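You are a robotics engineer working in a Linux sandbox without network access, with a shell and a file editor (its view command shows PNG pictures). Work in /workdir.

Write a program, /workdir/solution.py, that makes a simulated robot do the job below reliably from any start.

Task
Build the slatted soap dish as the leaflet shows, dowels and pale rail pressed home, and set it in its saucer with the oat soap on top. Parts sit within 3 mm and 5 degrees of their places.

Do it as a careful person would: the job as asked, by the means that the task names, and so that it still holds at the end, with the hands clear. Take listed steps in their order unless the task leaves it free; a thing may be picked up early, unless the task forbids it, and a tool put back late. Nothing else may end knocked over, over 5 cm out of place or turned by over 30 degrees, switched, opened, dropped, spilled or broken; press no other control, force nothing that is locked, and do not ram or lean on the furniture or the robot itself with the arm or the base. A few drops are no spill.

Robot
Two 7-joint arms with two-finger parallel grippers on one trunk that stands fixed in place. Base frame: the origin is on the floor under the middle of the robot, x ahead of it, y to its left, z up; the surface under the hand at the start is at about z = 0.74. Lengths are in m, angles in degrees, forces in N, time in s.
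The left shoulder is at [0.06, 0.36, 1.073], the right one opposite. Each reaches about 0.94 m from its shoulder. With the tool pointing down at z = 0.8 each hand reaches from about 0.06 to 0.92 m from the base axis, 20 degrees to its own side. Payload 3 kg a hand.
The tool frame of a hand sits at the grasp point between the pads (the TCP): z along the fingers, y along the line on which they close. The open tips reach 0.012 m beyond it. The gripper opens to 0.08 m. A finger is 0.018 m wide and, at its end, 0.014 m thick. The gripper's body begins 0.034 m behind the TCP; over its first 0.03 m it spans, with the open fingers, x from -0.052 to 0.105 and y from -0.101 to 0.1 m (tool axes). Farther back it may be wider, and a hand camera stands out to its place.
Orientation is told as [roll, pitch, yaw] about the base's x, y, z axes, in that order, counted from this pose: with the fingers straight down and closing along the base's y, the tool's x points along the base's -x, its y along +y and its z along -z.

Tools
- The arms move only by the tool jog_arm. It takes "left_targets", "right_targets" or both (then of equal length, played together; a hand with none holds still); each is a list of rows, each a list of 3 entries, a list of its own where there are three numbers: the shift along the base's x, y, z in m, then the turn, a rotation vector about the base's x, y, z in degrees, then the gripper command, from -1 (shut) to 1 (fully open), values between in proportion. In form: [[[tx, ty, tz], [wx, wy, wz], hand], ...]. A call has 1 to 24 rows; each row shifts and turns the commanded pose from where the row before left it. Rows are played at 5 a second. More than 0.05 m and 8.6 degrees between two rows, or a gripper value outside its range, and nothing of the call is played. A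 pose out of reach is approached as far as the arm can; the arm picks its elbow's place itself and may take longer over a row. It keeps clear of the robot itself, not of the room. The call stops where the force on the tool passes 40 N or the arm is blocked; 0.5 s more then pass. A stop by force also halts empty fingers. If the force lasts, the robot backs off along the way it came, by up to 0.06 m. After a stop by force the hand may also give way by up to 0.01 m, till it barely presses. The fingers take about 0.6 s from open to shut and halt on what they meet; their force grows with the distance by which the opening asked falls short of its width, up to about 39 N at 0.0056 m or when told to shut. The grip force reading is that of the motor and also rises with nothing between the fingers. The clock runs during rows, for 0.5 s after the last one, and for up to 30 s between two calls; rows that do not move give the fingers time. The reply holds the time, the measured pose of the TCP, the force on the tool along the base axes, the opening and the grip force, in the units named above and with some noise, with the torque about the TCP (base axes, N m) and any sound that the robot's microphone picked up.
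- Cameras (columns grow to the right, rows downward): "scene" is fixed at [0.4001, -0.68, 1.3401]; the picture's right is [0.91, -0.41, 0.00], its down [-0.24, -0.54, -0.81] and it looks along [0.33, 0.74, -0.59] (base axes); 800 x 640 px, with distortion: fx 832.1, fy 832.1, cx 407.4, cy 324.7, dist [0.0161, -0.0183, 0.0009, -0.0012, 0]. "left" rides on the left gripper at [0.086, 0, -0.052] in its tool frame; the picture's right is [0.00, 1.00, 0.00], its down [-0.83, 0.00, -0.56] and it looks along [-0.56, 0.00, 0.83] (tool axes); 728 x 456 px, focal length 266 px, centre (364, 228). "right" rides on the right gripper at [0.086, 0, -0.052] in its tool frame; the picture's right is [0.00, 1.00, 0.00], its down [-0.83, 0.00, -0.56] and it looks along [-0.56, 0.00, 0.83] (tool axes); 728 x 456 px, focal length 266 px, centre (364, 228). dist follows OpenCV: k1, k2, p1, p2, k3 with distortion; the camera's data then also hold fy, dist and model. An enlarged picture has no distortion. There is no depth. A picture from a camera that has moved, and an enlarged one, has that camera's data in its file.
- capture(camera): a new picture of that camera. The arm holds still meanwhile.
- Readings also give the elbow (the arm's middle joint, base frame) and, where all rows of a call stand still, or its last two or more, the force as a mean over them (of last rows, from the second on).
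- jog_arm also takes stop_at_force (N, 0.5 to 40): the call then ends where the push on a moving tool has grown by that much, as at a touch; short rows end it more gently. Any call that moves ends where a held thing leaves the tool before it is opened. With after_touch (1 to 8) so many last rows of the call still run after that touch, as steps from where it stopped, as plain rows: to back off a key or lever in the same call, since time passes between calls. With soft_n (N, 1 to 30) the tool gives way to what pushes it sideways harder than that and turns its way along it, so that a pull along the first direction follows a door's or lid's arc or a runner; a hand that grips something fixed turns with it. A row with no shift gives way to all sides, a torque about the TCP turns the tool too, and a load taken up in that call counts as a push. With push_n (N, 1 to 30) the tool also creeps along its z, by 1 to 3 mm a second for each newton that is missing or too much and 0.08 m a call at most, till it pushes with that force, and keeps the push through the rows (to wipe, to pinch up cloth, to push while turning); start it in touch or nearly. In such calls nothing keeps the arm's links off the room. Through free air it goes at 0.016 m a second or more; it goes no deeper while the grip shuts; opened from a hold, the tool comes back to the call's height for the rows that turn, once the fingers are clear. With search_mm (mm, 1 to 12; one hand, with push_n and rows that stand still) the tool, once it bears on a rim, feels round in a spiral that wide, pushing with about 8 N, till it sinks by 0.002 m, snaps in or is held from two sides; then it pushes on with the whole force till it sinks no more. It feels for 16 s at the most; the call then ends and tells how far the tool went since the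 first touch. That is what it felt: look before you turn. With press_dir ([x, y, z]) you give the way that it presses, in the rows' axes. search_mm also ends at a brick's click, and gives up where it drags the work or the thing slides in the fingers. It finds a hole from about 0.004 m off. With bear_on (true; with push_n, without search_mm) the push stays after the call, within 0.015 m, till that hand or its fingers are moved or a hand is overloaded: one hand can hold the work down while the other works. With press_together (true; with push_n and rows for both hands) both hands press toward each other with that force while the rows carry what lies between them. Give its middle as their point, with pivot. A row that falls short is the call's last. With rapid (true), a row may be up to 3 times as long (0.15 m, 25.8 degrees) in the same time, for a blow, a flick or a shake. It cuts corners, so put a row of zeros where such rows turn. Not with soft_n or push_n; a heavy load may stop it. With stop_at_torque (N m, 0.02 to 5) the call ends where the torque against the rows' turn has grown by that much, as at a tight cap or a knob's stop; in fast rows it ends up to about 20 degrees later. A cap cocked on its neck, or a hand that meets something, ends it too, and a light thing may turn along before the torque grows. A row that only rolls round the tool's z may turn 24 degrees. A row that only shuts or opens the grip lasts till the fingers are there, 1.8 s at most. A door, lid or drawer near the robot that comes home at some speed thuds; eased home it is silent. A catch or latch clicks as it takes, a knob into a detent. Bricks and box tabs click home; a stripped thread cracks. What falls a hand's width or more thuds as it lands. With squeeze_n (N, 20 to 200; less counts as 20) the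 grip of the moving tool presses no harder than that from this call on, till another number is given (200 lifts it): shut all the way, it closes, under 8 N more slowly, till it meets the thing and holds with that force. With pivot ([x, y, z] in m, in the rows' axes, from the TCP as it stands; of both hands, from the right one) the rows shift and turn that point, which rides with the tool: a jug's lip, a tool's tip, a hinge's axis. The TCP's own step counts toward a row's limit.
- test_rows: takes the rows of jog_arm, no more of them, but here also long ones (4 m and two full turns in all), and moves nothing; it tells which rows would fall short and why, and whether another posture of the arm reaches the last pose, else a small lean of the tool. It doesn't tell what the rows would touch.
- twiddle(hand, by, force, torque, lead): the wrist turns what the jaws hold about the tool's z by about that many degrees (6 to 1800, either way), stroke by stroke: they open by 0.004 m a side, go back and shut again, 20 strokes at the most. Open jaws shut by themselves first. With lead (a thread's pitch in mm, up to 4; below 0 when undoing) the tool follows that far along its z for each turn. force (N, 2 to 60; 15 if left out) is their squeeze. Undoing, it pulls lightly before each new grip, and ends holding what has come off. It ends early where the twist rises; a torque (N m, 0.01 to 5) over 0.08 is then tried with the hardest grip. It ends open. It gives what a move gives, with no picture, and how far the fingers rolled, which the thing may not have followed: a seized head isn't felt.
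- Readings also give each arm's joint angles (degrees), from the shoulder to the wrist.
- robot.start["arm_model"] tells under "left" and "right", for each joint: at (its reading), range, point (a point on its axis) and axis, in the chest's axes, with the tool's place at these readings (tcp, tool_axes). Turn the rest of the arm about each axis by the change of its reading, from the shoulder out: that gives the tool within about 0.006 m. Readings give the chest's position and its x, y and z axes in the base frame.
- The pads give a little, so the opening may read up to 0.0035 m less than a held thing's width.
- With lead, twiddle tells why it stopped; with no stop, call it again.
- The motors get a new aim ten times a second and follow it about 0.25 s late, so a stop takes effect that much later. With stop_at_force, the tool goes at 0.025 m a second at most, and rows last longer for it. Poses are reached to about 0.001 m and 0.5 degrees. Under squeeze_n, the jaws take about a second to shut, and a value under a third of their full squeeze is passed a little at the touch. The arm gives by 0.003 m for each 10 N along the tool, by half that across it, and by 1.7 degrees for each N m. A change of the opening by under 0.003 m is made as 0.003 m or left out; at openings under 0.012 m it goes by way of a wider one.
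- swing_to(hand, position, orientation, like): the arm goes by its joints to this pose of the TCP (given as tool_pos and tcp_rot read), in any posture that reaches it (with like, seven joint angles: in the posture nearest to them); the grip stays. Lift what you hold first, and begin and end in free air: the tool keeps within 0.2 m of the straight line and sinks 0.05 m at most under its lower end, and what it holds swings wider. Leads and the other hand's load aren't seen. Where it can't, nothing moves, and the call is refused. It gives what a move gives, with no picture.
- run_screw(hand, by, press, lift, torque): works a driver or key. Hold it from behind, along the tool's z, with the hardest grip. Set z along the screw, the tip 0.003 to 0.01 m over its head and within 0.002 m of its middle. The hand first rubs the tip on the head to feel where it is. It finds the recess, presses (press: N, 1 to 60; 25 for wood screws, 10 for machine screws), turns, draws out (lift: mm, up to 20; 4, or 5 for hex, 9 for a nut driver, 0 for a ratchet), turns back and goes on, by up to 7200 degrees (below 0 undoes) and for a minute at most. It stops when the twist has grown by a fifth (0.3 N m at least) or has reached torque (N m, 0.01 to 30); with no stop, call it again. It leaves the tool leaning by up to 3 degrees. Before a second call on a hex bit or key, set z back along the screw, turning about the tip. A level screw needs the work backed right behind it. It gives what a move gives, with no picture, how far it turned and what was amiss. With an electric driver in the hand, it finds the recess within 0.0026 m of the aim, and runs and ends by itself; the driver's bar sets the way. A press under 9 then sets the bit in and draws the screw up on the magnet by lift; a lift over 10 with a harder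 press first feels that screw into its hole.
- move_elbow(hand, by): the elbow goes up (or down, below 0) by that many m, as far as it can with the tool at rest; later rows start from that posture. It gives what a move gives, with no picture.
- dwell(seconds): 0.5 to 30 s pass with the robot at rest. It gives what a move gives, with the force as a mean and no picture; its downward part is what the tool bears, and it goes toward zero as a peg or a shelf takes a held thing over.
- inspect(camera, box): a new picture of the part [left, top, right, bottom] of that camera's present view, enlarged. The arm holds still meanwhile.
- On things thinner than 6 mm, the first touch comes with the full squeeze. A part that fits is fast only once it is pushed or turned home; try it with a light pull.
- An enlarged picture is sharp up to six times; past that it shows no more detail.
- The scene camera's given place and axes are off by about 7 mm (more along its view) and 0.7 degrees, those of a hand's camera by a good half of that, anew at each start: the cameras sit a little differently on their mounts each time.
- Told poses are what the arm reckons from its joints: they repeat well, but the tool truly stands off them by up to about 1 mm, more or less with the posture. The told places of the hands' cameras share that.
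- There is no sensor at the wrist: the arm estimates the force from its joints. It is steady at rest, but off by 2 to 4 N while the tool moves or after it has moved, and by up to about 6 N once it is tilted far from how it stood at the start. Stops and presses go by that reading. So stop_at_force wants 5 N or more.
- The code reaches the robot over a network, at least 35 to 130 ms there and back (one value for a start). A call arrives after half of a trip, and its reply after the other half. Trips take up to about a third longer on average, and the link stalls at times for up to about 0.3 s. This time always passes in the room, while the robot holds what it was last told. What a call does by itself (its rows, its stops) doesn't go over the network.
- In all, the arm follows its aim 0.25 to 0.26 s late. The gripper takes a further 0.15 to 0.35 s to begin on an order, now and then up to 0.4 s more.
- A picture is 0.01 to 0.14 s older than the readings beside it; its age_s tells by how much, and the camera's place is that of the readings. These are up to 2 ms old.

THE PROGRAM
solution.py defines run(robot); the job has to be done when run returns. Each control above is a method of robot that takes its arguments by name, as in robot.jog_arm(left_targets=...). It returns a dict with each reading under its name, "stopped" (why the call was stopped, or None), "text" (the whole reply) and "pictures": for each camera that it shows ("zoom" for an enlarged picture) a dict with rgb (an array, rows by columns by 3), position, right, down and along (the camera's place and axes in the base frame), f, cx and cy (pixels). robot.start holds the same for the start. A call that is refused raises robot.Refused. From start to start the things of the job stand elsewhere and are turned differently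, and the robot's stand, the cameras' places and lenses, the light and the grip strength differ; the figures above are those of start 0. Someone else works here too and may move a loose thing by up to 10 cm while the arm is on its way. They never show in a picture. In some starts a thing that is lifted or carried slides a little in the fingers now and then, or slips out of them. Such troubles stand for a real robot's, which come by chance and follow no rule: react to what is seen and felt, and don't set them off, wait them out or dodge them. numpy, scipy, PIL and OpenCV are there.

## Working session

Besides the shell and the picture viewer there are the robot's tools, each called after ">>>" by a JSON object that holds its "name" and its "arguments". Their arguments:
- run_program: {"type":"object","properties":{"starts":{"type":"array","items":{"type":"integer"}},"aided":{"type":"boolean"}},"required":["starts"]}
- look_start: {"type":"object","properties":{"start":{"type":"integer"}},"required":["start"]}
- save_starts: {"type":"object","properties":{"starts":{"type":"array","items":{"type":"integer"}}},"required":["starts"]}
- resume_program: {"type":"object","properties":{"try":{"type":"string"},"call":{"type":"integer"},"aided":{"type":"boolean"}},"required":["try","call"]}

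Start 0 reads:
time: 0.0
left_tool_pos: [0.6444, 0.264, 1.0019]
left_tcp_rot: [0.0, 0.0, 0.1]
left_ft_force: [0.0, 0.0, 0.0]
left_torque: [0.0, 0.0, 0.0]
left_opening: 0.0801
left_grip_force: 0.1
left_joint angles: [5.6, 11.6, 3.9, 114.1, -1.0, 54.3, 10.1]
left_elbow: [0.2029, 0.3399, 1.366]
right_tool_pos: [0.4739, -0.2263, 1.0643]
right_tcp_rot: [0.0, 0.0, 0.0]
right_ft_force: [0.0, 0.0, 0.0]
right_torque: [0.0, 0.0, 0.0]
right_opening: 0.0801
right_grip_force: 0.0
right_joint angles: [9.9, -19.2, 7.6, 140.0, 2.9, 59.1, 15.5]
right_elbow: [0.032, -0.354, 1.3981]
chest position: [0.0002, -0.0001, 1.0729]
chest axes: [[1.0, 0.0004, 0.0], [-0.0004, 1.0, 0.0], [0.0, 0.0, 1.0]]
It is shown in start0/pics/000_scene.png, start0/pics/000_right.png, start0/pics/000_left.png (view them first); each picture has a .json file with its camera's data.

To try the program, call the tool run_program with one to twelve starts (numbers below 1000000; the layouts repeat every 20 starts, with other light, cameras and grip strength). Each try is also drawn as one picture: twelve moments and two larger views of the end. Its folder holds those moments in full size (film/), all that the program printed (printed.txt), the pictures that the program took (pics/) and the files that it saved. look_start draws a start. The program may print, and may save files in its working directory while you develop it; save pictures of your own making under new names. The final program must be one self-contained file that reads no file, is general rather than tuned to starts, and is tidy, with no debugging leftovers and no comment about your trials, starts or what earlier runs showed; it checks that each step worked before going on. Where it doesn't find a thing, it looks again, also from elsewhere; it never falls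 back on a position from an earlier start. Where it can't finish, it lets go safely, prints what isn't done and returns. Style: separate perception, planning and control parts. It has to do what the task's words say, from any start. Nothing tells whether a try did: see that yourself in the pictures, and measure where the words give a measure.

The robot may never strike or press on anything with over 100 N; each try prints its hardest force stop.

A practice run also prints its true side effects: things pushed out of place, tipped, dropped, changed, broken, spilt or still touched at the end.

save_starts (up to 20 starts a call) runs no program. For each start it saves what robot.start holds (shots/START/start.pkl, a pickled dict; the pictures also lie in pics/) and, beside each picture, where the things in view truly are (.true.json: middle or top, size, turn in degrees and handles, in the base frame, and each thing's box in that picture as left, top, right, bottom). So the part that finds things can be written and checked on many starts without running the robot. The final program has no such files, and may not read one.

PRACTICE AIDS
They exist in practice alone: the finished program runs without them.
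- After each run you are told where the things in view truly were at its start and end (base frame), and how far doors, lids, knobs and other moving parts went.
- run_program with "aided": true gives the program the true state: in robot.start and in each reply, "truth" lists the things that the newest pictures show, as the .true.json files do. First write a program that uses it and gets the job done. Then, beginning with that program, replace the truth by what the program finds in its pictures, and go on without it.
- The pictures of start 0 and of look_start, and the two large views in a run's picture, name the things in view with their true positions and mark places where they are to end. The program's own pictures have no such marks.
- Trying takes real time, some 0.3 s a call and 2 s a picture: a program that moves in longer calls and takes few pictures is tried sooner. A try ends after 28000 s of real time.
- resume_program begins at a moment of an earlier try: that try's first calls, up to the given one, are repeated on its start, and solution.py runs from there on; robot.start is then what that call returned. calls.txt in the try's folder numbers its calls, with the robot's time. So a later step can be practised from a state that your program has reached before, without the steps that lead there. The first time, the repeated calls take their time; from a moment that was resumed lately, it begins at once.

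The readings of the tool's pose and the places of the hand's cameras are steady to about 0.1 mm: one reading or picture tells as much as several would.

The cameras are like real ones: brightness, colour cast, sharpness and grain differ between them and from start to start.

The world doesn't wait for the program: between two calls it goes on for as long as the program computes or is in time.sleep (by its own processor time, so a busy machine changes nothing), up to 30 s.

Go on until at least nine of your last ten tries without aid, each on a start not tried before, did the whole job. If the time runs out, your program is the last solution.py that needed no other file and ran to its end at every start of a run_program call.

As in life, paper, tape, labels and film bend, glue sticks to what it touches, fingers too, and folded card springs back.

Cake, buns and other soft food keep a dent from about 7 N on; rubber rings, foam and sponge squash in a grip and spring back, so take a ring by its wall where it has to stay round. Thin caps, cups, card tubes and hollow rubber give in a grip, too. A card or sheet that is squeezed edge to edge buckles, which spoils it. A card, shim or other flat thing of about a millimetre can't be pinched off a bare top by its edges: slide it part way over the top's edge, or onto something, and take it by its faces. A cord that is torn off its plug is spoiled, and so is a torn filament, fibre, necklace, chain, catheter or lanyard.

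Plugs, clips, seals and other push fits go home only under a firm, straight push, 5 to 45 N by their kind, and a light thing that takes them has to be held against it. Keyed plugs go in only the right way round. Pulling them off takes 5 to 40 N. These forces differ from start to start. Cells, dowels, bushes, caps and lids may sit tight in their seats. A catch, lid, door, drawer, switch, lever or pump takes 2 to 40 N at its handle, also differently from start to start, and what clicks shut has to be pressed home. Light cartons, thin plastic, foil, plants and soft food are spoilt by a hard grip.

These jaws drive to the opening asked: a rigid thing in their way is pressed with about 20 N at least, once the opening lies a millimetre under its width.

```bash
cd /workdir; ls -laR . | head -50; cat start0/pics/*.json; nproc; free -g; python3 -c "import cv2, scipy, numpy; print(cv2.__version__, scipy.__version__, numpy.__version__)"; python3 --version
```

```text
.:
total 16
drwxr-xr-x  4 agent agent 4096 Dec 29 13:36 .
drwxr-xr-x 22 root  root  4096 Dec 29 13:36 ..
drwxr-xr-x  2 agent agent 4096 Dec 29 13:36 pics
drwxr-xr-x  3 agent agent 4096 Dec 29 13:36 start0

./pics:
total 8
drwxr-xr-x 2 agent agent 4096 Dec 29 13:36 .
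drwxr-xr-x 4 agent agent 4096 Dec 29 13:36 ..

./start0:
total 12
drwxr-xr-x 3 agent agent 4096 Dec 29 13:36 .
drwxr-xr-x 4 agent agent 4096 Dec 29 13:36 ..
drwxr-xr-x 2 agent agent 4096 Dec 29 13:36 pics

./start0/pics:
total 1692
drwxr-xr-x 2 agent agent   4096 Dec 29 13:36 .
drwxr-xr-x 3 agent agent   4096 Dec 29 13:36 ..
-rw-r--r-- 1 agent agent    193 Jan  1  1970 000_left.json
-rw-r--r-- 1 agent agent 422332 Jan  1  1970 000_left.png
-rw-r--r-- 1 agent agent    196 Jan  1  1970 000_right.json
-rw-r--r-- 1 agent agent 491269 Jan  1  1970 000_right.png
-rw-r--r-- 1 agent agent    275 Jan  1  1970 000_scene.json
-rw-r--r-- 1 agent agent 792379 Jan  1  1970 000_scene.png
{"position": [0.5577, 0.2644, 1.0541], "right": [-0.0009, 1.0, 0.0007], "down": [0.826, 0.0004, 0.5636], "along": [0.5636, 0.0011, -0.826], "f": 265.8, "cx": 364.0, "cy": 228.0, "age_s": 0.032}{"position": [0.3872, -0.2261, 1.1164], "right": [-0.0005, 1.0, 0.0006], "down": [0.8263, 0.0001, 0.5632], "along": [0.5632, 0.0008, -0.8264], "f": 265.8, "cx": 364.0, "cy": 228.0, "age_s": 0.045}{"position": [0.4001, -0.68, 1.3401], "right": [0.9109, -0.4126, 0.0], "down": [-0.243, -0.5363, -0.8083], "along": [0.3335, 0.7363, -0.5888], "f": 832.1, "cx": 407.4, "cy": 324.7, "fy": 832.1, "dist": [0.0161, -0.0183, 0.0009, -0.0012, 0], "model": "radial", "age_s": 0.065}2
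               total        used        free      shared  buff/cache   available
Mem:               3           0           3           0           0           3
Swap:              0           0           0
4.12.0 1.16.1 2.3.5
Python 3.13.15
```

View /workdir/start0/pics/000_scene.png

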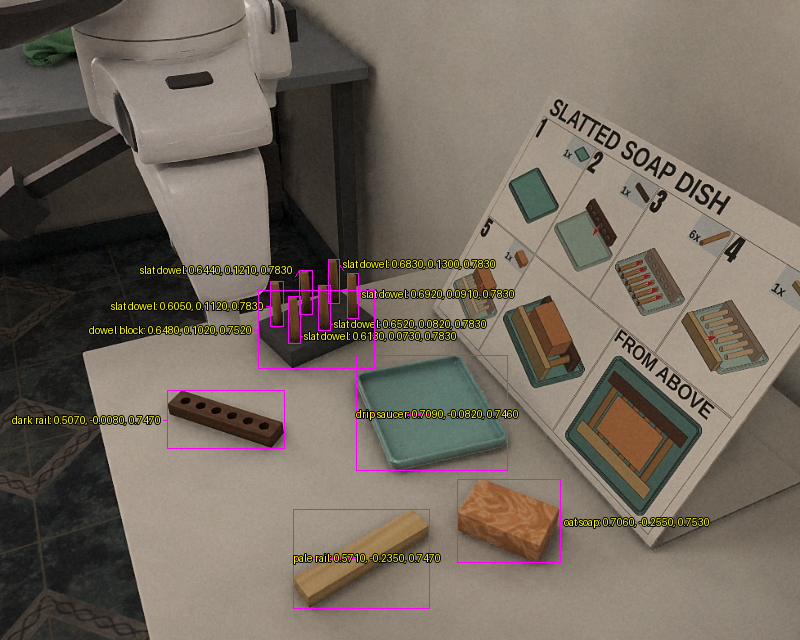

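View /workdir/start0/pics/000_left.png

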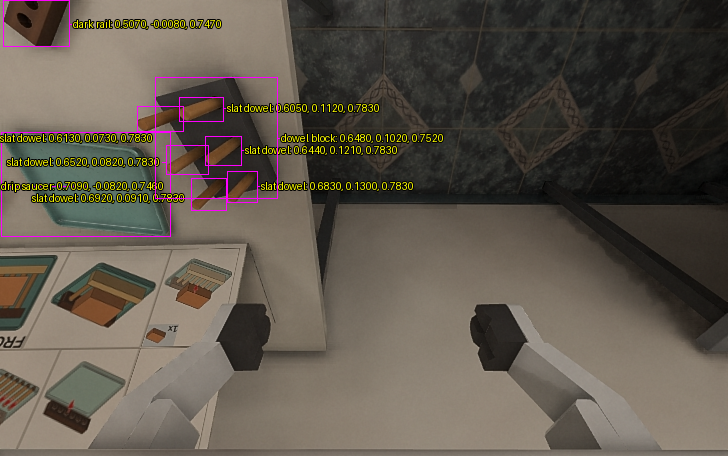

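View /workdir/start0/pics/000_right.png

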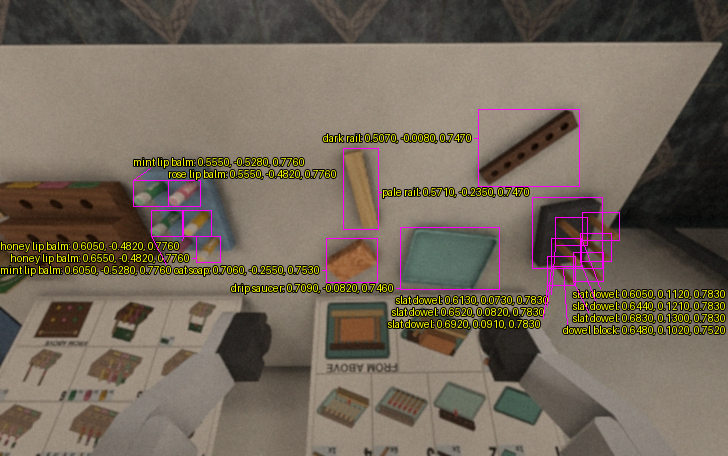

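>>> {"name": "save_starts", "arguments": {"starts": [0,1,2,3,4,5,6,7,8,9,10,11,12,13,14,15,16,17,18,19]}}

```text
shots/0: start.pkl, pics/000_scene.true.json, pics/000_right.true.json, pics/000_left.true.json
shots/1: start.pkl, pics/000_scene.true.json, pics/000_right.true.json, pics/000_left.true.json
shots/2: start.pkl, pics/000_scene.true.json, pics/000_right.true.json, pics/000_left.true.json
shots/3: start.pkl, pics/000_scene.true.json, pics/000_right.true.json, pics/000_left.true.json
shots/4: start.pkl, pics/000_scene.true.json, pics/000_right.true.json, pics/000_left.true.json
shots/5: start.pkl, pics/000_scene.true.json, pics/000_right.true.json, pics/000_left.true.json
shots/6: start.pkl, pics/000_scene.true.json, pics/000_right.true.json, pics/000_left.true.json
shots/7: start.pkl, pics/000_scene.true.json, pics/000_right.true.json, pics/000_left.true.json
shots/8: start.pkl, pics/000_scene.true.json, pics/000_right.true.json, pics/000_left.true.json
shots/9: start.pkl, pics/000_scene.true.json, pics/000_right.true.json, pics/000_left.true.json
shots/10: start.pkl, pics/000_scene.true.json, pics/000_right.true.json, pics/000_left.true.json
shots/11: start.pkl, pics/000_scene.true.json, pics/000_right.true.json, pics/000_left.true.json
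shots/12: start.pkl, pics/000_scene.true.json, pics/000_right.true.json, pics/000_left.true.json
shots/13: start.pkl, pics/000_scene.true.json, pics/000_right.true.json, pics/000_left.true.json
shots/14: start.pkl, pics/000_scene.true.json, pics/000_right.true.json, pics/000_left.true.json
shots/15: start.pkl, pics/000_scene.true.json, pics/000_right.true.json, pics/000_left.true.json
shots/16: start.pkl, pics/000_scene.true.json, pics/000_right.true.json, pics/000_left.true.json
shots/17: start.pkl, pics/000_scene.true.json, pics/000_right.true.json, pics/000_left.true.json
shots/18: start.pkl, pics/000_scene.true.json, pics/000_right.true.json, pics/000_left.true.json
shots/19: start.pkl, pics/000_scene.true.json, pics/000_right.true.json, pics/000_left.true.json
```

>>> {"name": "look_start", "arguments": {"start": 1}}

```text
time: 0.0
left_tool_pos: [0.6731, 0.1694, 1.0186]
left_tcp_rot: [0.1, 0.0, 0.0]
left_ft_force: [0.0, 0.0, 0.0]
left_torque: [0.0, 0.0, 0.0]
left_opening: 0.0799
left_grip_force: 0.0
left_joint angles: [12.9, 18.9, 4.9, 101.0, -1.9, 60.1, 18.5]
left_elbow: [0.234, 0.3129, 1.3449]
right_tool_pos: [0.5596, -0.2517, 1.0748]
right_tcp_rot: [0.0, 0.0, 0.1]
right_ft_force: [0.0, 0.0, 0.0]
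right_torque: [0.0, 0.0, 0.0]
right_opening: 0.0799
right_grip_force: 0.1
right_joint angles: [6.4, -6.3, 5.6, 125.3, 0.7, 61.0, 11.6]
right_elbow: [0.1059, -0.347, 1.396]
chest position: [-0.0, 0.0001, 1.0729]
chest axes: [[1.0, 0.0004, 0.0], [-0.0004, 1.0, 0.0], [0.0, 0.0, 1.0]]
pictures: runs/002_start1/pics/000_scene.png, runs/002_start1/pics/000_right.png, runs/002_start1/pics/000_left.png
```

```bash
cd /workdir; ls -R shots/0 runs; cat shots/0/pics/000_scene.true.json; echo; cat shots/0/pics/000_right.true.json; python3 -c "
import pickle
d=pickle.load(open('shots/0/start.pkl','rb'))
for k,v in d.items():
    if k=='pictures':
        for c,p in v.items(): print(c,{a:(b if a!='rgb' else b.shape) for a,b in p.items()})
    else: print(k,v)
"
```

```text
runs:
002_start1

runs/002_start1:
pics

runs/002_start1/pics:
000_left.json
000_left.png
000_right.json
000_right.png
000_scene.json
000_scene.png

shots/0:
pics
start.pkl

shots/0/pics:
000_left.json
000_left.png
000_left.true.json
000_right.json
000_right.png
000_right.true.json
000_scene.json
000_scene.png
000_scene.true.json
{"time_s": 0.0, "things": [{"name": "drip saucer", "centre": [0.709, -0.082, 0.746], "size": [0.148, 0.126, 0.013], "yaw": -97.0, "tilt": 0, "foot_top_z": [0.74, 0.753], "box": [356, 355, 507, 470]}, {"name": "dark rail", "centre": [0.507, -0.008, 0.747], "size": [0.127, 0.025, 0.015], "yaw": 131.0, "tilt": 0, "foot_top_z": [0.74, 0.755], "box": [167, 390, 284, 448]}, {"name": "oat soap", "centre": [0.706, -0.255, 0.753], "size": [0.08, 0.05, 0.026], "yaw": 127.0, "tilt": 0, "foot_top_z": [0.74, 0.766], "box": [457, 479, 560, 562]}, {"name": "slat dowel", "centre": [0.605, 0.112, 0.783], "size": [0.01, 0.01, 0.076], "yaw": 103.0, "tilt": 0, "foot_top_z": [0.745, 0.821], "box": [270, 281,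 283, 326]}, {"name": "slat dowel", "centre": [0.613, 0.073, 0.783], "size": [0.01, 0.01, 0.076], "yaw": 103.0, "tilt": 0, "foot_top_z": [0.745, 0.821], "box": [288, 296, 300, 343]}, {"name": "slat dowel", "centre": [0.644, 0.121, 0.783], "size": [0.01, 0.01, 0.076], "yaw": 103.0, "tilt": 0, "foot_top_z": [0.745, 0.821], "box": [299, 270, 312, 314]}, {"name": "slat dowel", "centre": [0.652, 0.082, 0.783], "size": [0.01, 0.01, 0.076], "yaw": 103.0, "tilt": 0, "foot_top_z": [0.745, 0.821], "box": [318, 285, 330, 330]}, {"name": "slat dowel", "centre": [0.683, 0.13, 0.783], "size": [0.01, 0.01, 0.076], "yaw": 103.0, "tilt": 0, "foot_top_z": [0.745, 0.821], "box": [328, 259, 339, 303]}, {"name": "slat dowel", "centre": [0.692, 0.091, 0.783], "size": [0.01, 0.01, 0.076], "yaw": 103.0, "tilt": 0, "foot_top_z": [0.745, 0.821], "box": [347, 273, 358, 318]}, {"name": "pale rail", "centre": [0.571, -0.235, 0.747], "size": [0.127, 0.025, 0.015], "yaw": 12.0, "tilt": 0, "foot_top_z": [0.74, 0.755], "box": [293, 509, 429, 608]}, {"name": "dowel block", "centre": [0.648, 0.102, 0.752], "size": [0.076, 0.116, 0.024], "yaw": -77.0, "tilt": 0, "foot_top_z": [0.74, 0.764], "box": [258, 290, 374, 368]}, {"name": "rose lip balm", "centre": [0.555, -0.482, 0.776], "size": [0.015, 0.015, 0.062], "yaw": -125.0, "tilt": 0, "foot_top_z": [0.745, 0.807]}, {"name": "honey lip balm", "centre": [0.605, -0.482, 0.776], "size": [0.015, 0.015, 0.062], "yaw": -25.0, "tilt": 0, "foot_top_z": [0.745, 0.807]}, {"name": "mint lip balm", "centre": [0.555, -0.528, 0.776], "size": [0.015, 0.015, 0.062], "yaw": -75.0, "tilt": 0, "foot_top_z": [0.745, 0.807]}, {"name": "honey lip balm", "centre": [0.655, -0.482, 0.776], "size": [0.015, 0.015, 0.062], "yaw": -100.0, "tilt": 0, "foot_top_z": [0.745, 0.807]}, {"name":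 "mint lip balm", "centre": [0.605, -0.528, 0.776], "size": [0.015, 0.015, 0.062], "yaw": -150.0, "tilt": 0, "foot_top_z": [0.745, 0.807]}]}
{"time_s": 0.0, "things": [{"name": "drip saucer", "centre": [0.709, -0.082, 0.746], "size": [0.148, 0.126, 0.013], "yaw": -97.0, "tilt": 0, "foot_top_z": [0.74, 0.753], "box": [400, 227, 499, 289]}, {"name": "dark rail", "centre": [0.507, -0.008, 0.747], "size": [0.127, 0.025, 0.015], "yaw": 131.0, "tilt": 0, "foot_top_z": [0.74, 0.755], "box": [478, 109, 579, 186]}, {"name": "oat soap", "centre": [0.706, -0.255, 0.753], "size": [0.08, 0.05, 0.026], "yaw": 127.0, "tilt": 0, "foot_top_z": [0.74, 0.766], "box": [326, 238, 377, 282]}, {"name": "slat dowel", "centre": [0.605, 0.112, 0.783], "size": [0.01, 0.01, 0.076], "yaw": 103.0, "tilt": 0, "foot_top_z": [0.745, 0.821], "box": [582, 212, 619, 240]}, {"name": "slat dowel", "centre": [0.613, 0.073, 0.783], "size": [0.01, 0.01, 0.076], "yaw": 103.0, "tilt": 0, "foot_top_z": [0.745, 0.821], "box": [555, 217, 587, 245]}, {"name": "slat dowel", "centre": [0.644, 0.121, 0.783], "size": [0.01, 0.01, 0.076], "yaw": 103.0, "tilt": 0, "foot_top_z": [0.745, 0.821], "box": [580, 233, 611, 261]}, {"name": "slat dowel", "centre": [0.652, 0.082, 0.783], "size": [0.01, 0.01, 0.076], "yaw": 103.0, "tilt": 0, "foot_top_z": [0.745, 0.821], "box": [551, 238, 581, 266]}, {"name": "slat dowel", "centre": [0.683, 0.13, 0.783], "size": [0.01, 0.01, 0.076], "yaw": 103.0, "tilt": 0, "foot_top_z": [0.745, 0.821], "box": [573, 252, 603, 281]}, {"name": "slat dowel", "centre": [0.692, 0.091, 0.783], "size": [0.01, 0.01, 0.076], "yaw": 103.0, "tilt": 0, "foot_top_z": [0.745, 0.821], "box": [547, 256, 575, 285]}, {"name": "pale rail", "centre": [0.571, -0.235, 0.747], "size": [0.127, 0.025, 0.015], "yaw": 12.0, "tilt":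 0, "foot_top_z": [0.74, 0.755], "box": [343, 148, 378, 229]}, {"name": "dowel block", "centre": [0.648, 0.102, 0.752], "size": [0.076, 0.116, 0.024], "yaw": -77.0, "tilt": 0, "foot_top_z": [0.74, 0.764], "box": [532, 197, 602, 268]}, {"name": "rose lip balm", "centre": [0.555, -0.482, 0.776], "size": [0.015, 0.015, 0.062], "yaw": -125.0, "tilt": 0, "foot_top_z": [0.745, 0.807], "box": [168, 180, 200, 206]}, {"name": "honey lip balm", "centre": [0.605, -0.482, 0.776], "size": [0.015, 0.015, 0.062], "yaw": -25.0, "tilt": 0, "foot_top_z": [0.745, 0.807], "box": [183, 210, 211, 236]}, {"name": "mint lip balm", "centre": [0.555, -0.528, 0.776], "size": [0.015, 0.015, 0.062], "yaw": -75.0, "tilt": 0, "foot_top_z": [0.745, 0.807], "box": [133, 180, 168, 206]}, {"name": "honey lip balm", "centre": [0.655, -0.482, 0.776], "size": [0.015, 0.015, 0.062], "yaw": -100.0, "tilt": 0, "foot_top_z": [0.745, 0.807], "box": [196, 236, 220, 262]}, {"name": "mint lip balm", "centre": [0.605, -0.528, 0.776], "size": [0.015, 0.015, 0.062], "yaw": -150.0, "tilt": 0, "foot_top_z": [0.745, 0.807], "box": [151, 210, 182, 236]}]}stopped None
text time: 0.0
left_tool_pos: [0.6444, 0.264, 1.0019]
left_tcp_rot: [0.0, 0.0, 0.1]
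left_ft_force: [0.0, 0.0, 0.0]
left_torque: [0.0, 0.0, 0.0]
left_opening: 0.0801
left_grip_force: 0.1
left_joint angles: [5.6, 11.6, 3.9, 114.1, -1.0, 54.3, 10.1]
left_elbow: [0.2029, 0.3399, 1.366]
right_tool_pos: [0.4739, -0.2263, 1.0643]
right_tcp_rot: [0.0, 0.0, 0.0]
right_ft_force: [0.0, 0.0, 0.0]
right_torque: [0.0, 0.0, 0.0]
right_opening: 0.0801
right_grip_force: 0.0
right_joint angles: [9.9, -19.2, 7.6, 140.0, 2.9, 59.1, 15.5]
right_elbow: [0.032, -0.354, 1.3981]
chest position: [0.0002, -0.0001, 1.0729]
chest axes: [[1.0, 0.0004, 0.0], [-0.0004, 1.0, 0.0], [0.0, 0.0, 1.0]]
time 0.0
left_tool_pos [0.6444, 0.264, 1.0019]
left_tcp_rot [0.0, 0.0, 0.1]
left_ft_force [0.0, 0.0, 0.0]
left_torque [0.0, 0.0, 0.0]
left_opening 0.0801
left_grip_force 0.1
left_joint angles [5.6, 11.6, 3.9, 114.1, -1.0, 54.3, 10.1]
left_elbow [0.2029, 0.3399, 1.366]
right_tool_pos [0.4739, -0.2263, 1.0643]
right_tcp_rot [0.0, 0.0, 0.0]
right_ft_force [0.0, 0.0, 0.0]
right_torque [0.0, 0.0, 0.0]
right_opening 0.0801
right_grip_force 0.0
right_joint angles [9.9, -19.2, 7.6, 140.0, 2.9, 59.1, 15.5]
right_elbow [0.032, -0.354, 1.3981]
chest position [0.0002, -0.0001, 1.0729]
chest axes [[1.0, 0.0004, 0.0], [-0.0004, 1.0, 0.0], [0.0, 0.0, 1.0]]
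scene {'position': array([ 0.4001, -0.68  ,  1.3401]), 'right': array([ 0.9109, -0.4126,  0.    ]), 'down': array([-0.243 , -0.5363, -0.8083]), 'along': array([ 0.3335,  0.7363, -0.5888]), 'f': 832.1, 'cx': 407.4, 'cy': 324.7, 'fy': 832.1, 'dist': array([ 0.0161, -0.0183,  0.0009, -0.0012,  0.    ]), 'model': 'radial', 'age_s': 0.065, 'rgb': (640, 800, 3)}
right {'position': array([ 0.3872, -0.2261,  1.1164]), 'right': array([-5.e-04,  1.e+00,  6.e-04]), 'down': array([8.263e-01, 1.000e-04, 5.632e-01]), 'along': array([ 5.632e-01,  8.000e-04, -8.264e-01]), 'f': 265.8, 'cx': 364.0, 'cy': 228.0, 'age_s': 0.045, 'rgb': (456, 728, 3)}
left {'position': array([0.5577, 0.2644, 1.0541]), 'right': array([-9.e-04,  1.e+00,  7.e-04]), 'down': array([8.260e-01, 4.000e-04, 5.636e-01]), 'along': array([ 0.5636,  0.0011, -0.826 ]), 'f': 265.8, 'cx': 364.0, 'cy': 228.0, 'age_s': 0.032, 'rgb': (456, 728, 3)}
arm_model {'left': {'at': [5.59, 11.61, 3.94, 114.13, -0.98, 54.28, 10.06], 'range': [[-164.0, 164.0], [-99.0, 99.0], [-164.0, 164.0], [6.0, 174.0], [-164.0, 164.0], [-33.0, 179.0], [-209.0, 119.0]], 'point': [[0.06, 0.36, 0.0], [0.06, 0.36, 0.0], [0.1233, 0.3538, 0.3095], [0.203, 0.3403, 0.293], [0.5577, 0.2791, 0.1358], [0.5577, 0.2791, 0.1358], [0.6444, 0.2638, 0.0288]], 'axis': [[0.0, 0.0, -1.0], [0.0973, 0.9953, 0.0], [-0.2003, 0.0196, -0.9795], [0.1641, 0.9864, -0.0138], [-0.7996, 0.1412, 0.5837], [0.1739, 0.9848, 0.0], [-0.0001, 0.0, 1.0]], 'slides': [False, False, False, False, False, False, False], 'tcp': [0.6444, 0.2638, -0.0712], 'tool_axes': [[-1.0, -0.0008, -0.0001], [-0.0008, 1.0, 0.0], [0.0001, 0.0, -1.0]]}, 'right': {'at': [9.87, -19.15, 7.59, 140.0, 2.9, 59.05, 15.54], 'range': [[-164.0, 164.0], [-99.0, 99.0], [-164.0, 164.0], [6.0, 174.0], [-164.0, 164.0], [-33.0,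 179.0], [-209.0, 119.0]], 'point': [[0.06, -0.36, 0.0], [0.06, -0.36, 0.0], [-0.0421, -0.3778, 0.2985], [0.0321, -0.3538, 0.3253], [0.389, -0.2501, 0.1984], [0.389, -0.2501, 0.1984], [0.4738, -0.2265, 0.0913]], 'axis': [[0.0, 0.0, 1.0], [-0.1715, 0.9852, 0.0], [-0.3232, -0.0562, 0.9447], [-0.2928, 0.9552, -0.0433], [0.826, 0.2299, -0.5146], [-0.2681, 0.9634, 0.0], [-0.0004, -0.0001, -1.0]], 'slides': [False, False, False, False, False, False, False], 'tcp': [0.4737, -0.2266, -0.0087], 'tool_axes': [[-1.0, -0.0002, 0.0004], [-0.0002, 1.0, -0.0001], [-0.0004, -0.0001, -1.0]]}}
```

```bash
cd /workdir; mkdir -p v; python3 -c "
import cv2,numpy as np
for g in range(5):
    ims=[cv2.imread(f'shots/{i}/pics/000_scene.png') for i in range(4*g,4*g+4)]
    for i,im in enumerate(ims): cv2.putText(im,str(4*g+i),(10,30),0,1,(0,255,255),2)
    cv2.imwrite(f'v/sc{g}.png',np.vstack([np.hstack(ims[:2]),np.hstack(ims[2:])]))
"
```

```text
(no output)
```

View /workdir/v/sc0.png

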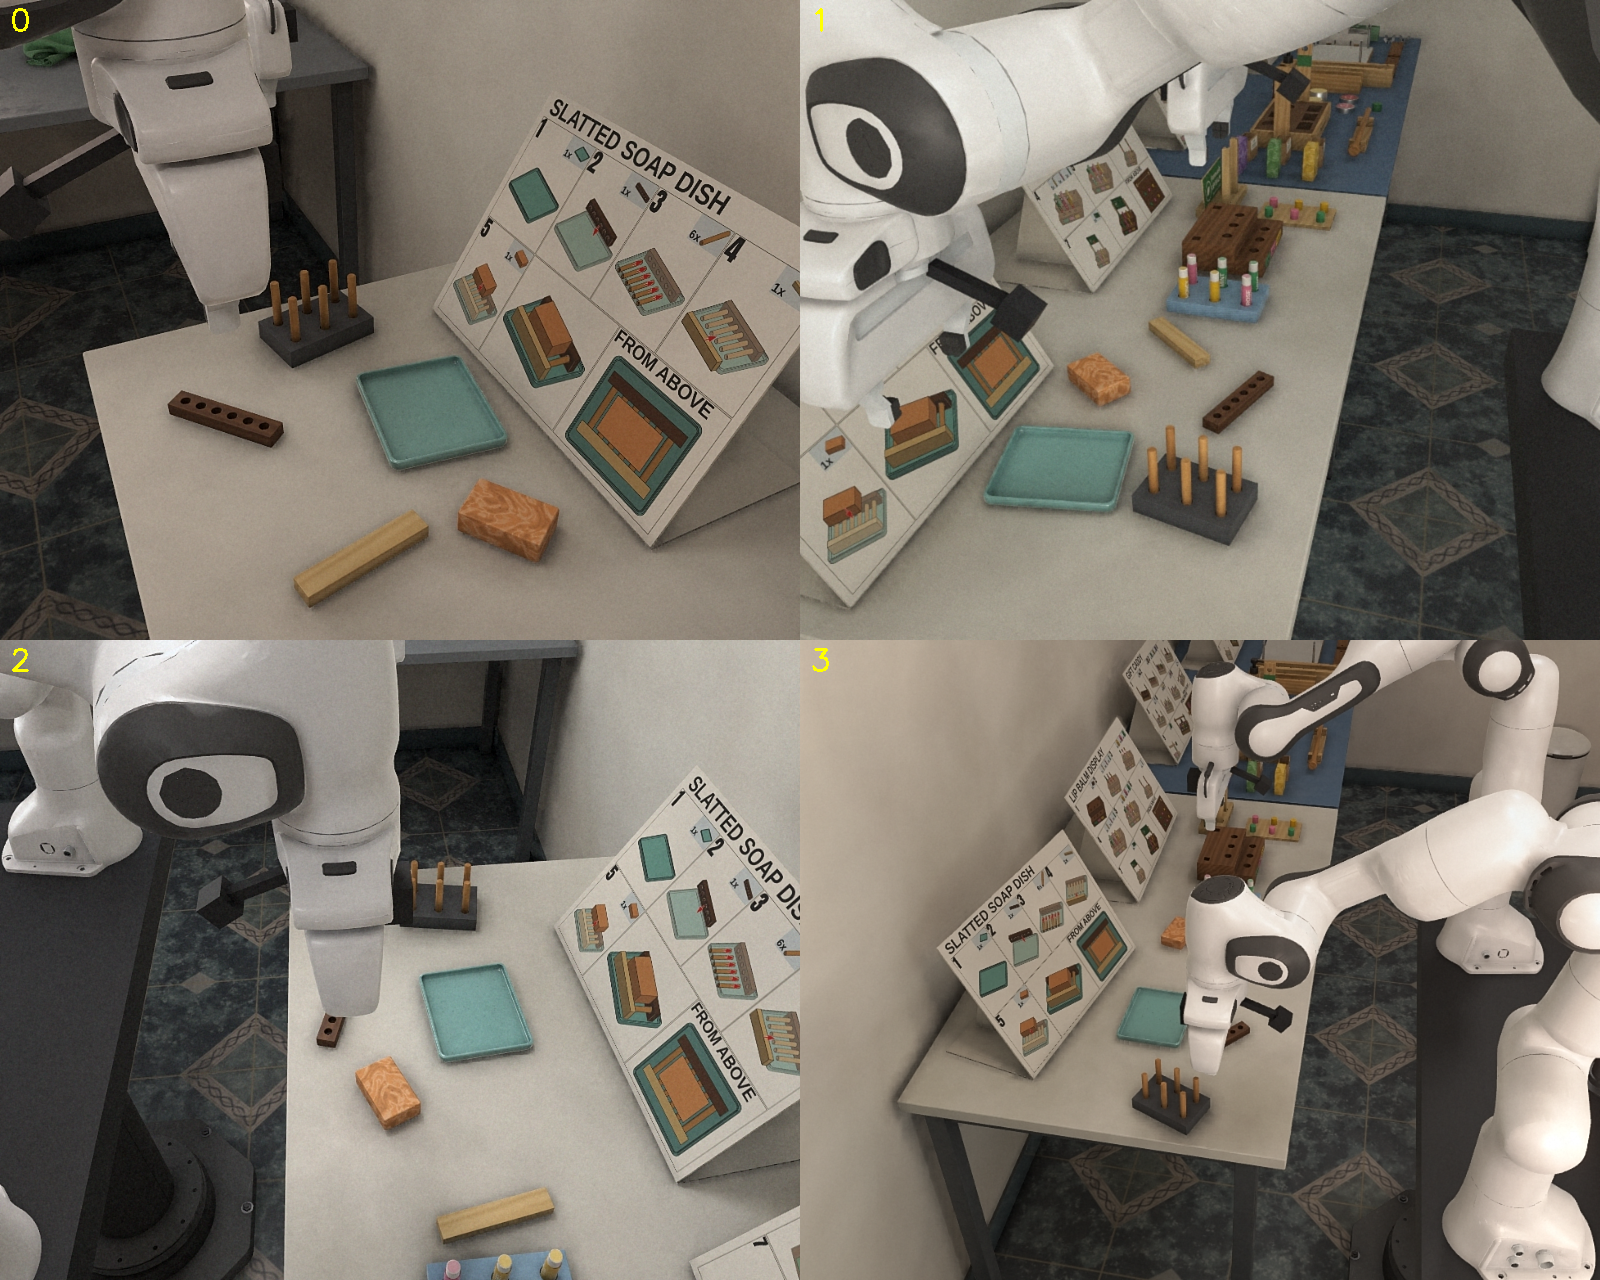

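```bash
cd /workdir; python3 -c "
import json,glob,pickle
for i in range(20):
    T={}
    d=pickle.load(open(f'shots/{i}/start.pkl','rb'))
    for f in glob.glob(f'shots/{i}/pics/*.true.json'):
        for t in json.load(open(f))['things']:
            T[(t['name'],tuple(t['centre']))]=t
    s=f'{i:2d} '
    for n in ['drip saucer','dark rail','pale rail','oat soap','dowel block']:
        for k,t in T.items():
            if k[0]==n: s+=f\"{n[:4]} {t['centre'][0]:.3f} {t['centre'][1]:6.3f} {t['yaw']:5.0f} t{t['tilt']}| \"
    print(s, sum(k[0]=='slat dowel' for k in T), d['left_tool_pos'],d['right_tool_pos'])
    print('     ',{k[0]:(t['size'],t['foot_top_z']) for k,t in T.items() if k[0] in ['drip saucer','dark rail','oat soap','dowel block','slat dowel']}) if i<3 else None
    print('     ',set(k[0] for k in T)-{'drip saucer','dark rail','pale rail','oat soap','dowel block','slat dowel'}, d['pictures']['scene']['position'],d['pictures']['left']['f'],d['pictures']['right']['f']) if i<6 else None
"
python3 -c "
import cv2,numpy as np
ims=[cv2.resize(cv2.imread(f'shots/{i}/pics/000_scene.png'),(500,400),interpolation=cv2.INTER_AREA) for i in range(4,20)]
for i,im in enumerate(ims): cv2.putText(im,str(4+i),(10,30),0,1,(0,255,255),2)
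cv2.imwrite(f'v/sc.png',np.vstack([np.hstack(ims[4*k:4*k+4]) for k in range(4)]))
"
```

```text
 0 drip 0.709 -0.082   -97 t0| dark 0.507 -0.008   131 t0| pale 0.571 -0.235    12 t0| oat  0.706 -0.255   127 t0| dowe 0.648  0.102   -77 t0|  6 [0.6444, 0.264, 1.0019] [0.4739, -0.2263, 1.0643]
      {'drip saucer': ([0.148, 0.126, 0.013], [0.74, 0.753]), 'dark rail': ([0.127, 0.025, 0.015], [0.74, 0.755]), 'oat soap': ([0.08, 0.05, 0.026], [0.74, 0.766]), 'slat dowel': ([0.01, 0.01, 0.076], [0.745, 0.821]), 'dowel block': ([0.076, 0.116, 0.024], [0.74, 0.764])}
      {'mint lip balm', 'honey lip balm', 'rose lip balm'} [ 0.4001 -0.68    1.3401] 265.8 265.8
 1 drip 0.680 -0.033  -170 t0| dark 0.511 -0.206    69 t0| pale 0.630 -0.321   140 t0| oat  0.702 -0.198   144 t0| dowe 0.515 -0.019  -100 t0|  6 [0.6731, 0.1694, 1.0186] [0.5596, -0.2517, 1.0748]
      {'drip saucer': ([0.148, 0.126, 0.013], [0.74, 0.753]), 'dark rail': ([0.127, 0.025, 0.015], [0.74, 0.755]), 'oat soap': ([0.08, 0.05, 0.026], [0.74, 0.766]), 'slat dowel': ([0.01, 0.01, 0.076], [0.745, 0.821]), 'dowel block': ([0.076, 0.116, 0.024], [0.74, 0.764])}
      {'mint lip balm', 'leaflet', 'honey lip balm', 'rose lip balm'} [0.3204 0.5833 1.3645] 265.8 265.8
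 2 drip 0.638 -0.077   -85 t0| dark 0.455 -0.052  -107 t0| pale 0.614 -0.362    10 t0| oat  0.510 -0.198   -67 t0| dowe 0.617  0.128  -100 t0|  6 [0.5534, 0.2844, 1.0732] [0.4791, -0.2627, 1.0734]
      {'drip saucer': ([0.148, 0.126, 0.013], [0.74, 0.753]), 'dark rail': ([0.127, 0.025, 0.015], [0.74, 0.755]), 'oat soap': ([0.08, 0.05, 0.026], [0.74, 0.766]), 'slat dowel': ([0.01, 0.01, 0.076], [0.745, 0.821]), 'dowel block': ([0.076, 0.116, 0.024], [0.74, 0.764])}
      {'mint lip balm', 'honey lip balm', 'rose lip balm'} [ 0.4887 -0.668   1.4891] 265.8 265.8
 3 drip 0.676 -0.010   -92 t0| dark 0.541  0.035  -131 t0| pale 0.558 -0.216   -14 t0| oat  0.691 -0.275  -103 t0| dowe 0.599  0.208  -112 t0|  6 [0.5037, 0.2896, 0.998] [0.6106, -0.2787, 1.0642]
      {'mint lip balm', 'honey lip balm', 'rose lip balm'} [0.3452 1.2021 1.9064] 265.8 265.8
 4 drip 0.683 -0.033   -78 t0| dark 0.494 -0.020     2 t0| pale 0.488 -0.304     9 t0| oat  0.561 -0.157    92 t0| dowe 0.689  0.155  -113 t0|  6 [0.6172, 0.2936, 0.9908] [0.5907, -0.2206, 1.0545]
      {'mint lip balm', 'honey lip balm', 'rose lip balm'} [0.4385 0.0845 1.7057] 265.8 265.8
 5 drip 0.587 -0.055    39 t0| dark 0.411  0.005   -22 t0| pale 0.408 -0.170    40 t0| oat  0.601 -0.260  -122 t0| dowe 0.438  0.103   -89 t0|  6 [0.6556, 0.1865, 1.0048] [0.4778, -0.2092, 1.0338]
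      {'mint lip balm', 'leaflet', 'honey lip balm', 'rose lip balm'} [0.1702 0.0764 1.7009] 265.8 265.8
 6 drip 0.447 -0.187  -100 t0| dark 0.434  0.216    58 t0| pale 0.496  0.052  -148 t0| oat  0.654 -0.067   -66 t0| dowe 0.617  0.166  -108 t0|  6 [0.5023, 0.2353, 1.0267] [0.4982, -0.1701, 1.0318]
 7 drip 0.623  0.001   105 t0| dark 0.488 -0.166   -34 t0| pale 0.623 -0.275    96 t0| oat  0.706 -0.213   -71 t0| dowe 0.651  0.182   -77 t0|  6 [0.5749, 0.2511, 1.0461] [0.6089, -0.1485, 1.062]
 8 drip 0.572  0.009   -81 t0| dark 0.428 -0.285   126 t0| pale 0.457  0.077   -83 t0| oat  0.627 -0.218   -68 t0| dowe 0.541  0.221   -88 t0|  6 [0.4906, 0.2581, 1.0694] [0.6499, -0.2431, 1.0239]
 9 drip 0.567 -0.049   -97 t0| dark 0.401  0.155    98 t0| pale 0.527 -0.223   108 t0| oat  0.356 -0.097   116 t0| dowe 0.528  0.226   -94 t0|  6 [0.4293, 0.2843, 0.9768] [0.6139, -0.1512, 1.0678]
10 drip 0.648 -0.227     9 t0| dark 0.508 -0.015    35 t0| pale 0.678 -0.059     1 t0| oat  0.462 -0.199   160 t0| dowe 0.573  0.151   -96 t0|  6 [0.6448, 0.2173, 1.07] [0.4606, -0.2333, 1.0145]
11 drip 0.719  0.140   177 t0| dark 0.540  0.172  -104 t0| pale 0.636 -0.079  -140 t0| oat  0.747 -0.139    66 t0| dowe 0.690  0.288  -107 t0|  6 [0.5505, 0.3664, 0.9937] [0.6329, -0.1683, 1.0174]
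12 drip 0.700  0.025  -102 t0| dark 0.518  0.160     8 t0| pale 0.560 -0.205  -102 t0| oat  0.521  0.004   145 t0| dowe 0.687  0.198   -99 t0|  6 [0.553, 0.3097, 1.079] [0.6535, -0.1753, 1.0673]
13 drip 0.632 -0.092  -119 t0| dark 0.476 -0.239    -9 t0| pale 0.445 -0.355    36 t0| oat  0.619 -0.293   -62 t0|  6 [0.6582, 0.1118, 1.0173] [0.478, -0.3517, 1.0501]
14 drip 0.631  0.064   -90 t0| dark 0.528  0.041    89 t0| pale 0.441  0.180   127 t0| oat  0.607 -0.164   -49 t0| dowe 0.616  0.222   -72 t0|  6 [0.4399, 0.2667, 1.026] [0.5676, -0.1661, 1.0336]
15 drip 0.693  0.008  -106 t0| dark 0.522  0.089   -73 t0| pale 0.680 -0.235   145 t0| oat  0.499 -0.108   116 t0| dowe 0.634  0.168  -106 t0|  6 [0.5742, 0.371, 0.9934] [0.5255, -0.1236, 1.0239]
16 drip 0.559 -0.033   161 t0| dark 0.613 -0.198   162 t0| pale 0.461 -0.235   107 t0| oat  0.650 -0.300    70 t0| dowe 0.630  0.133   -63 t0|  6 [0.6156, 0.2275, 1.023] [0.5973, -0.2351, 1.0165]
17 drip 0.596 -0.099   -92 t0| dark 0.415  0.064     8 t0| pale 0.463 -0.161   -86 t0| oat  0.659 -0.281   -96 t0| dowe 0.579  0.094   -86 t0|  6 [0.4969, 0.2112, 1.0352] [0.5004, -0.2962, 1.0738]
18 drip 0.671 -0.087  -166 t0| dark 0.513 -0.020  -114 t0| pale 0.707 -0.272     6 t0| oat  0.606 -0.390    61 t0| dowe 0.633  0.098   -90 t0|  6 [0.4969, 0.1867, 1.0054] [0.4712, -0.265, 1.0293]
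19 drip 0.696  0.026   109 t0| dark 0.508  0.138   -99 t0| pale 0.702 -0.231    17 t0| oat  0.585 -0.126   150 t0| dowe 0.645  0.197   -86 t0|  6 [0.4543, 0.2582, 1.0653] [0.6515, -0.1234, 1.0207]
```

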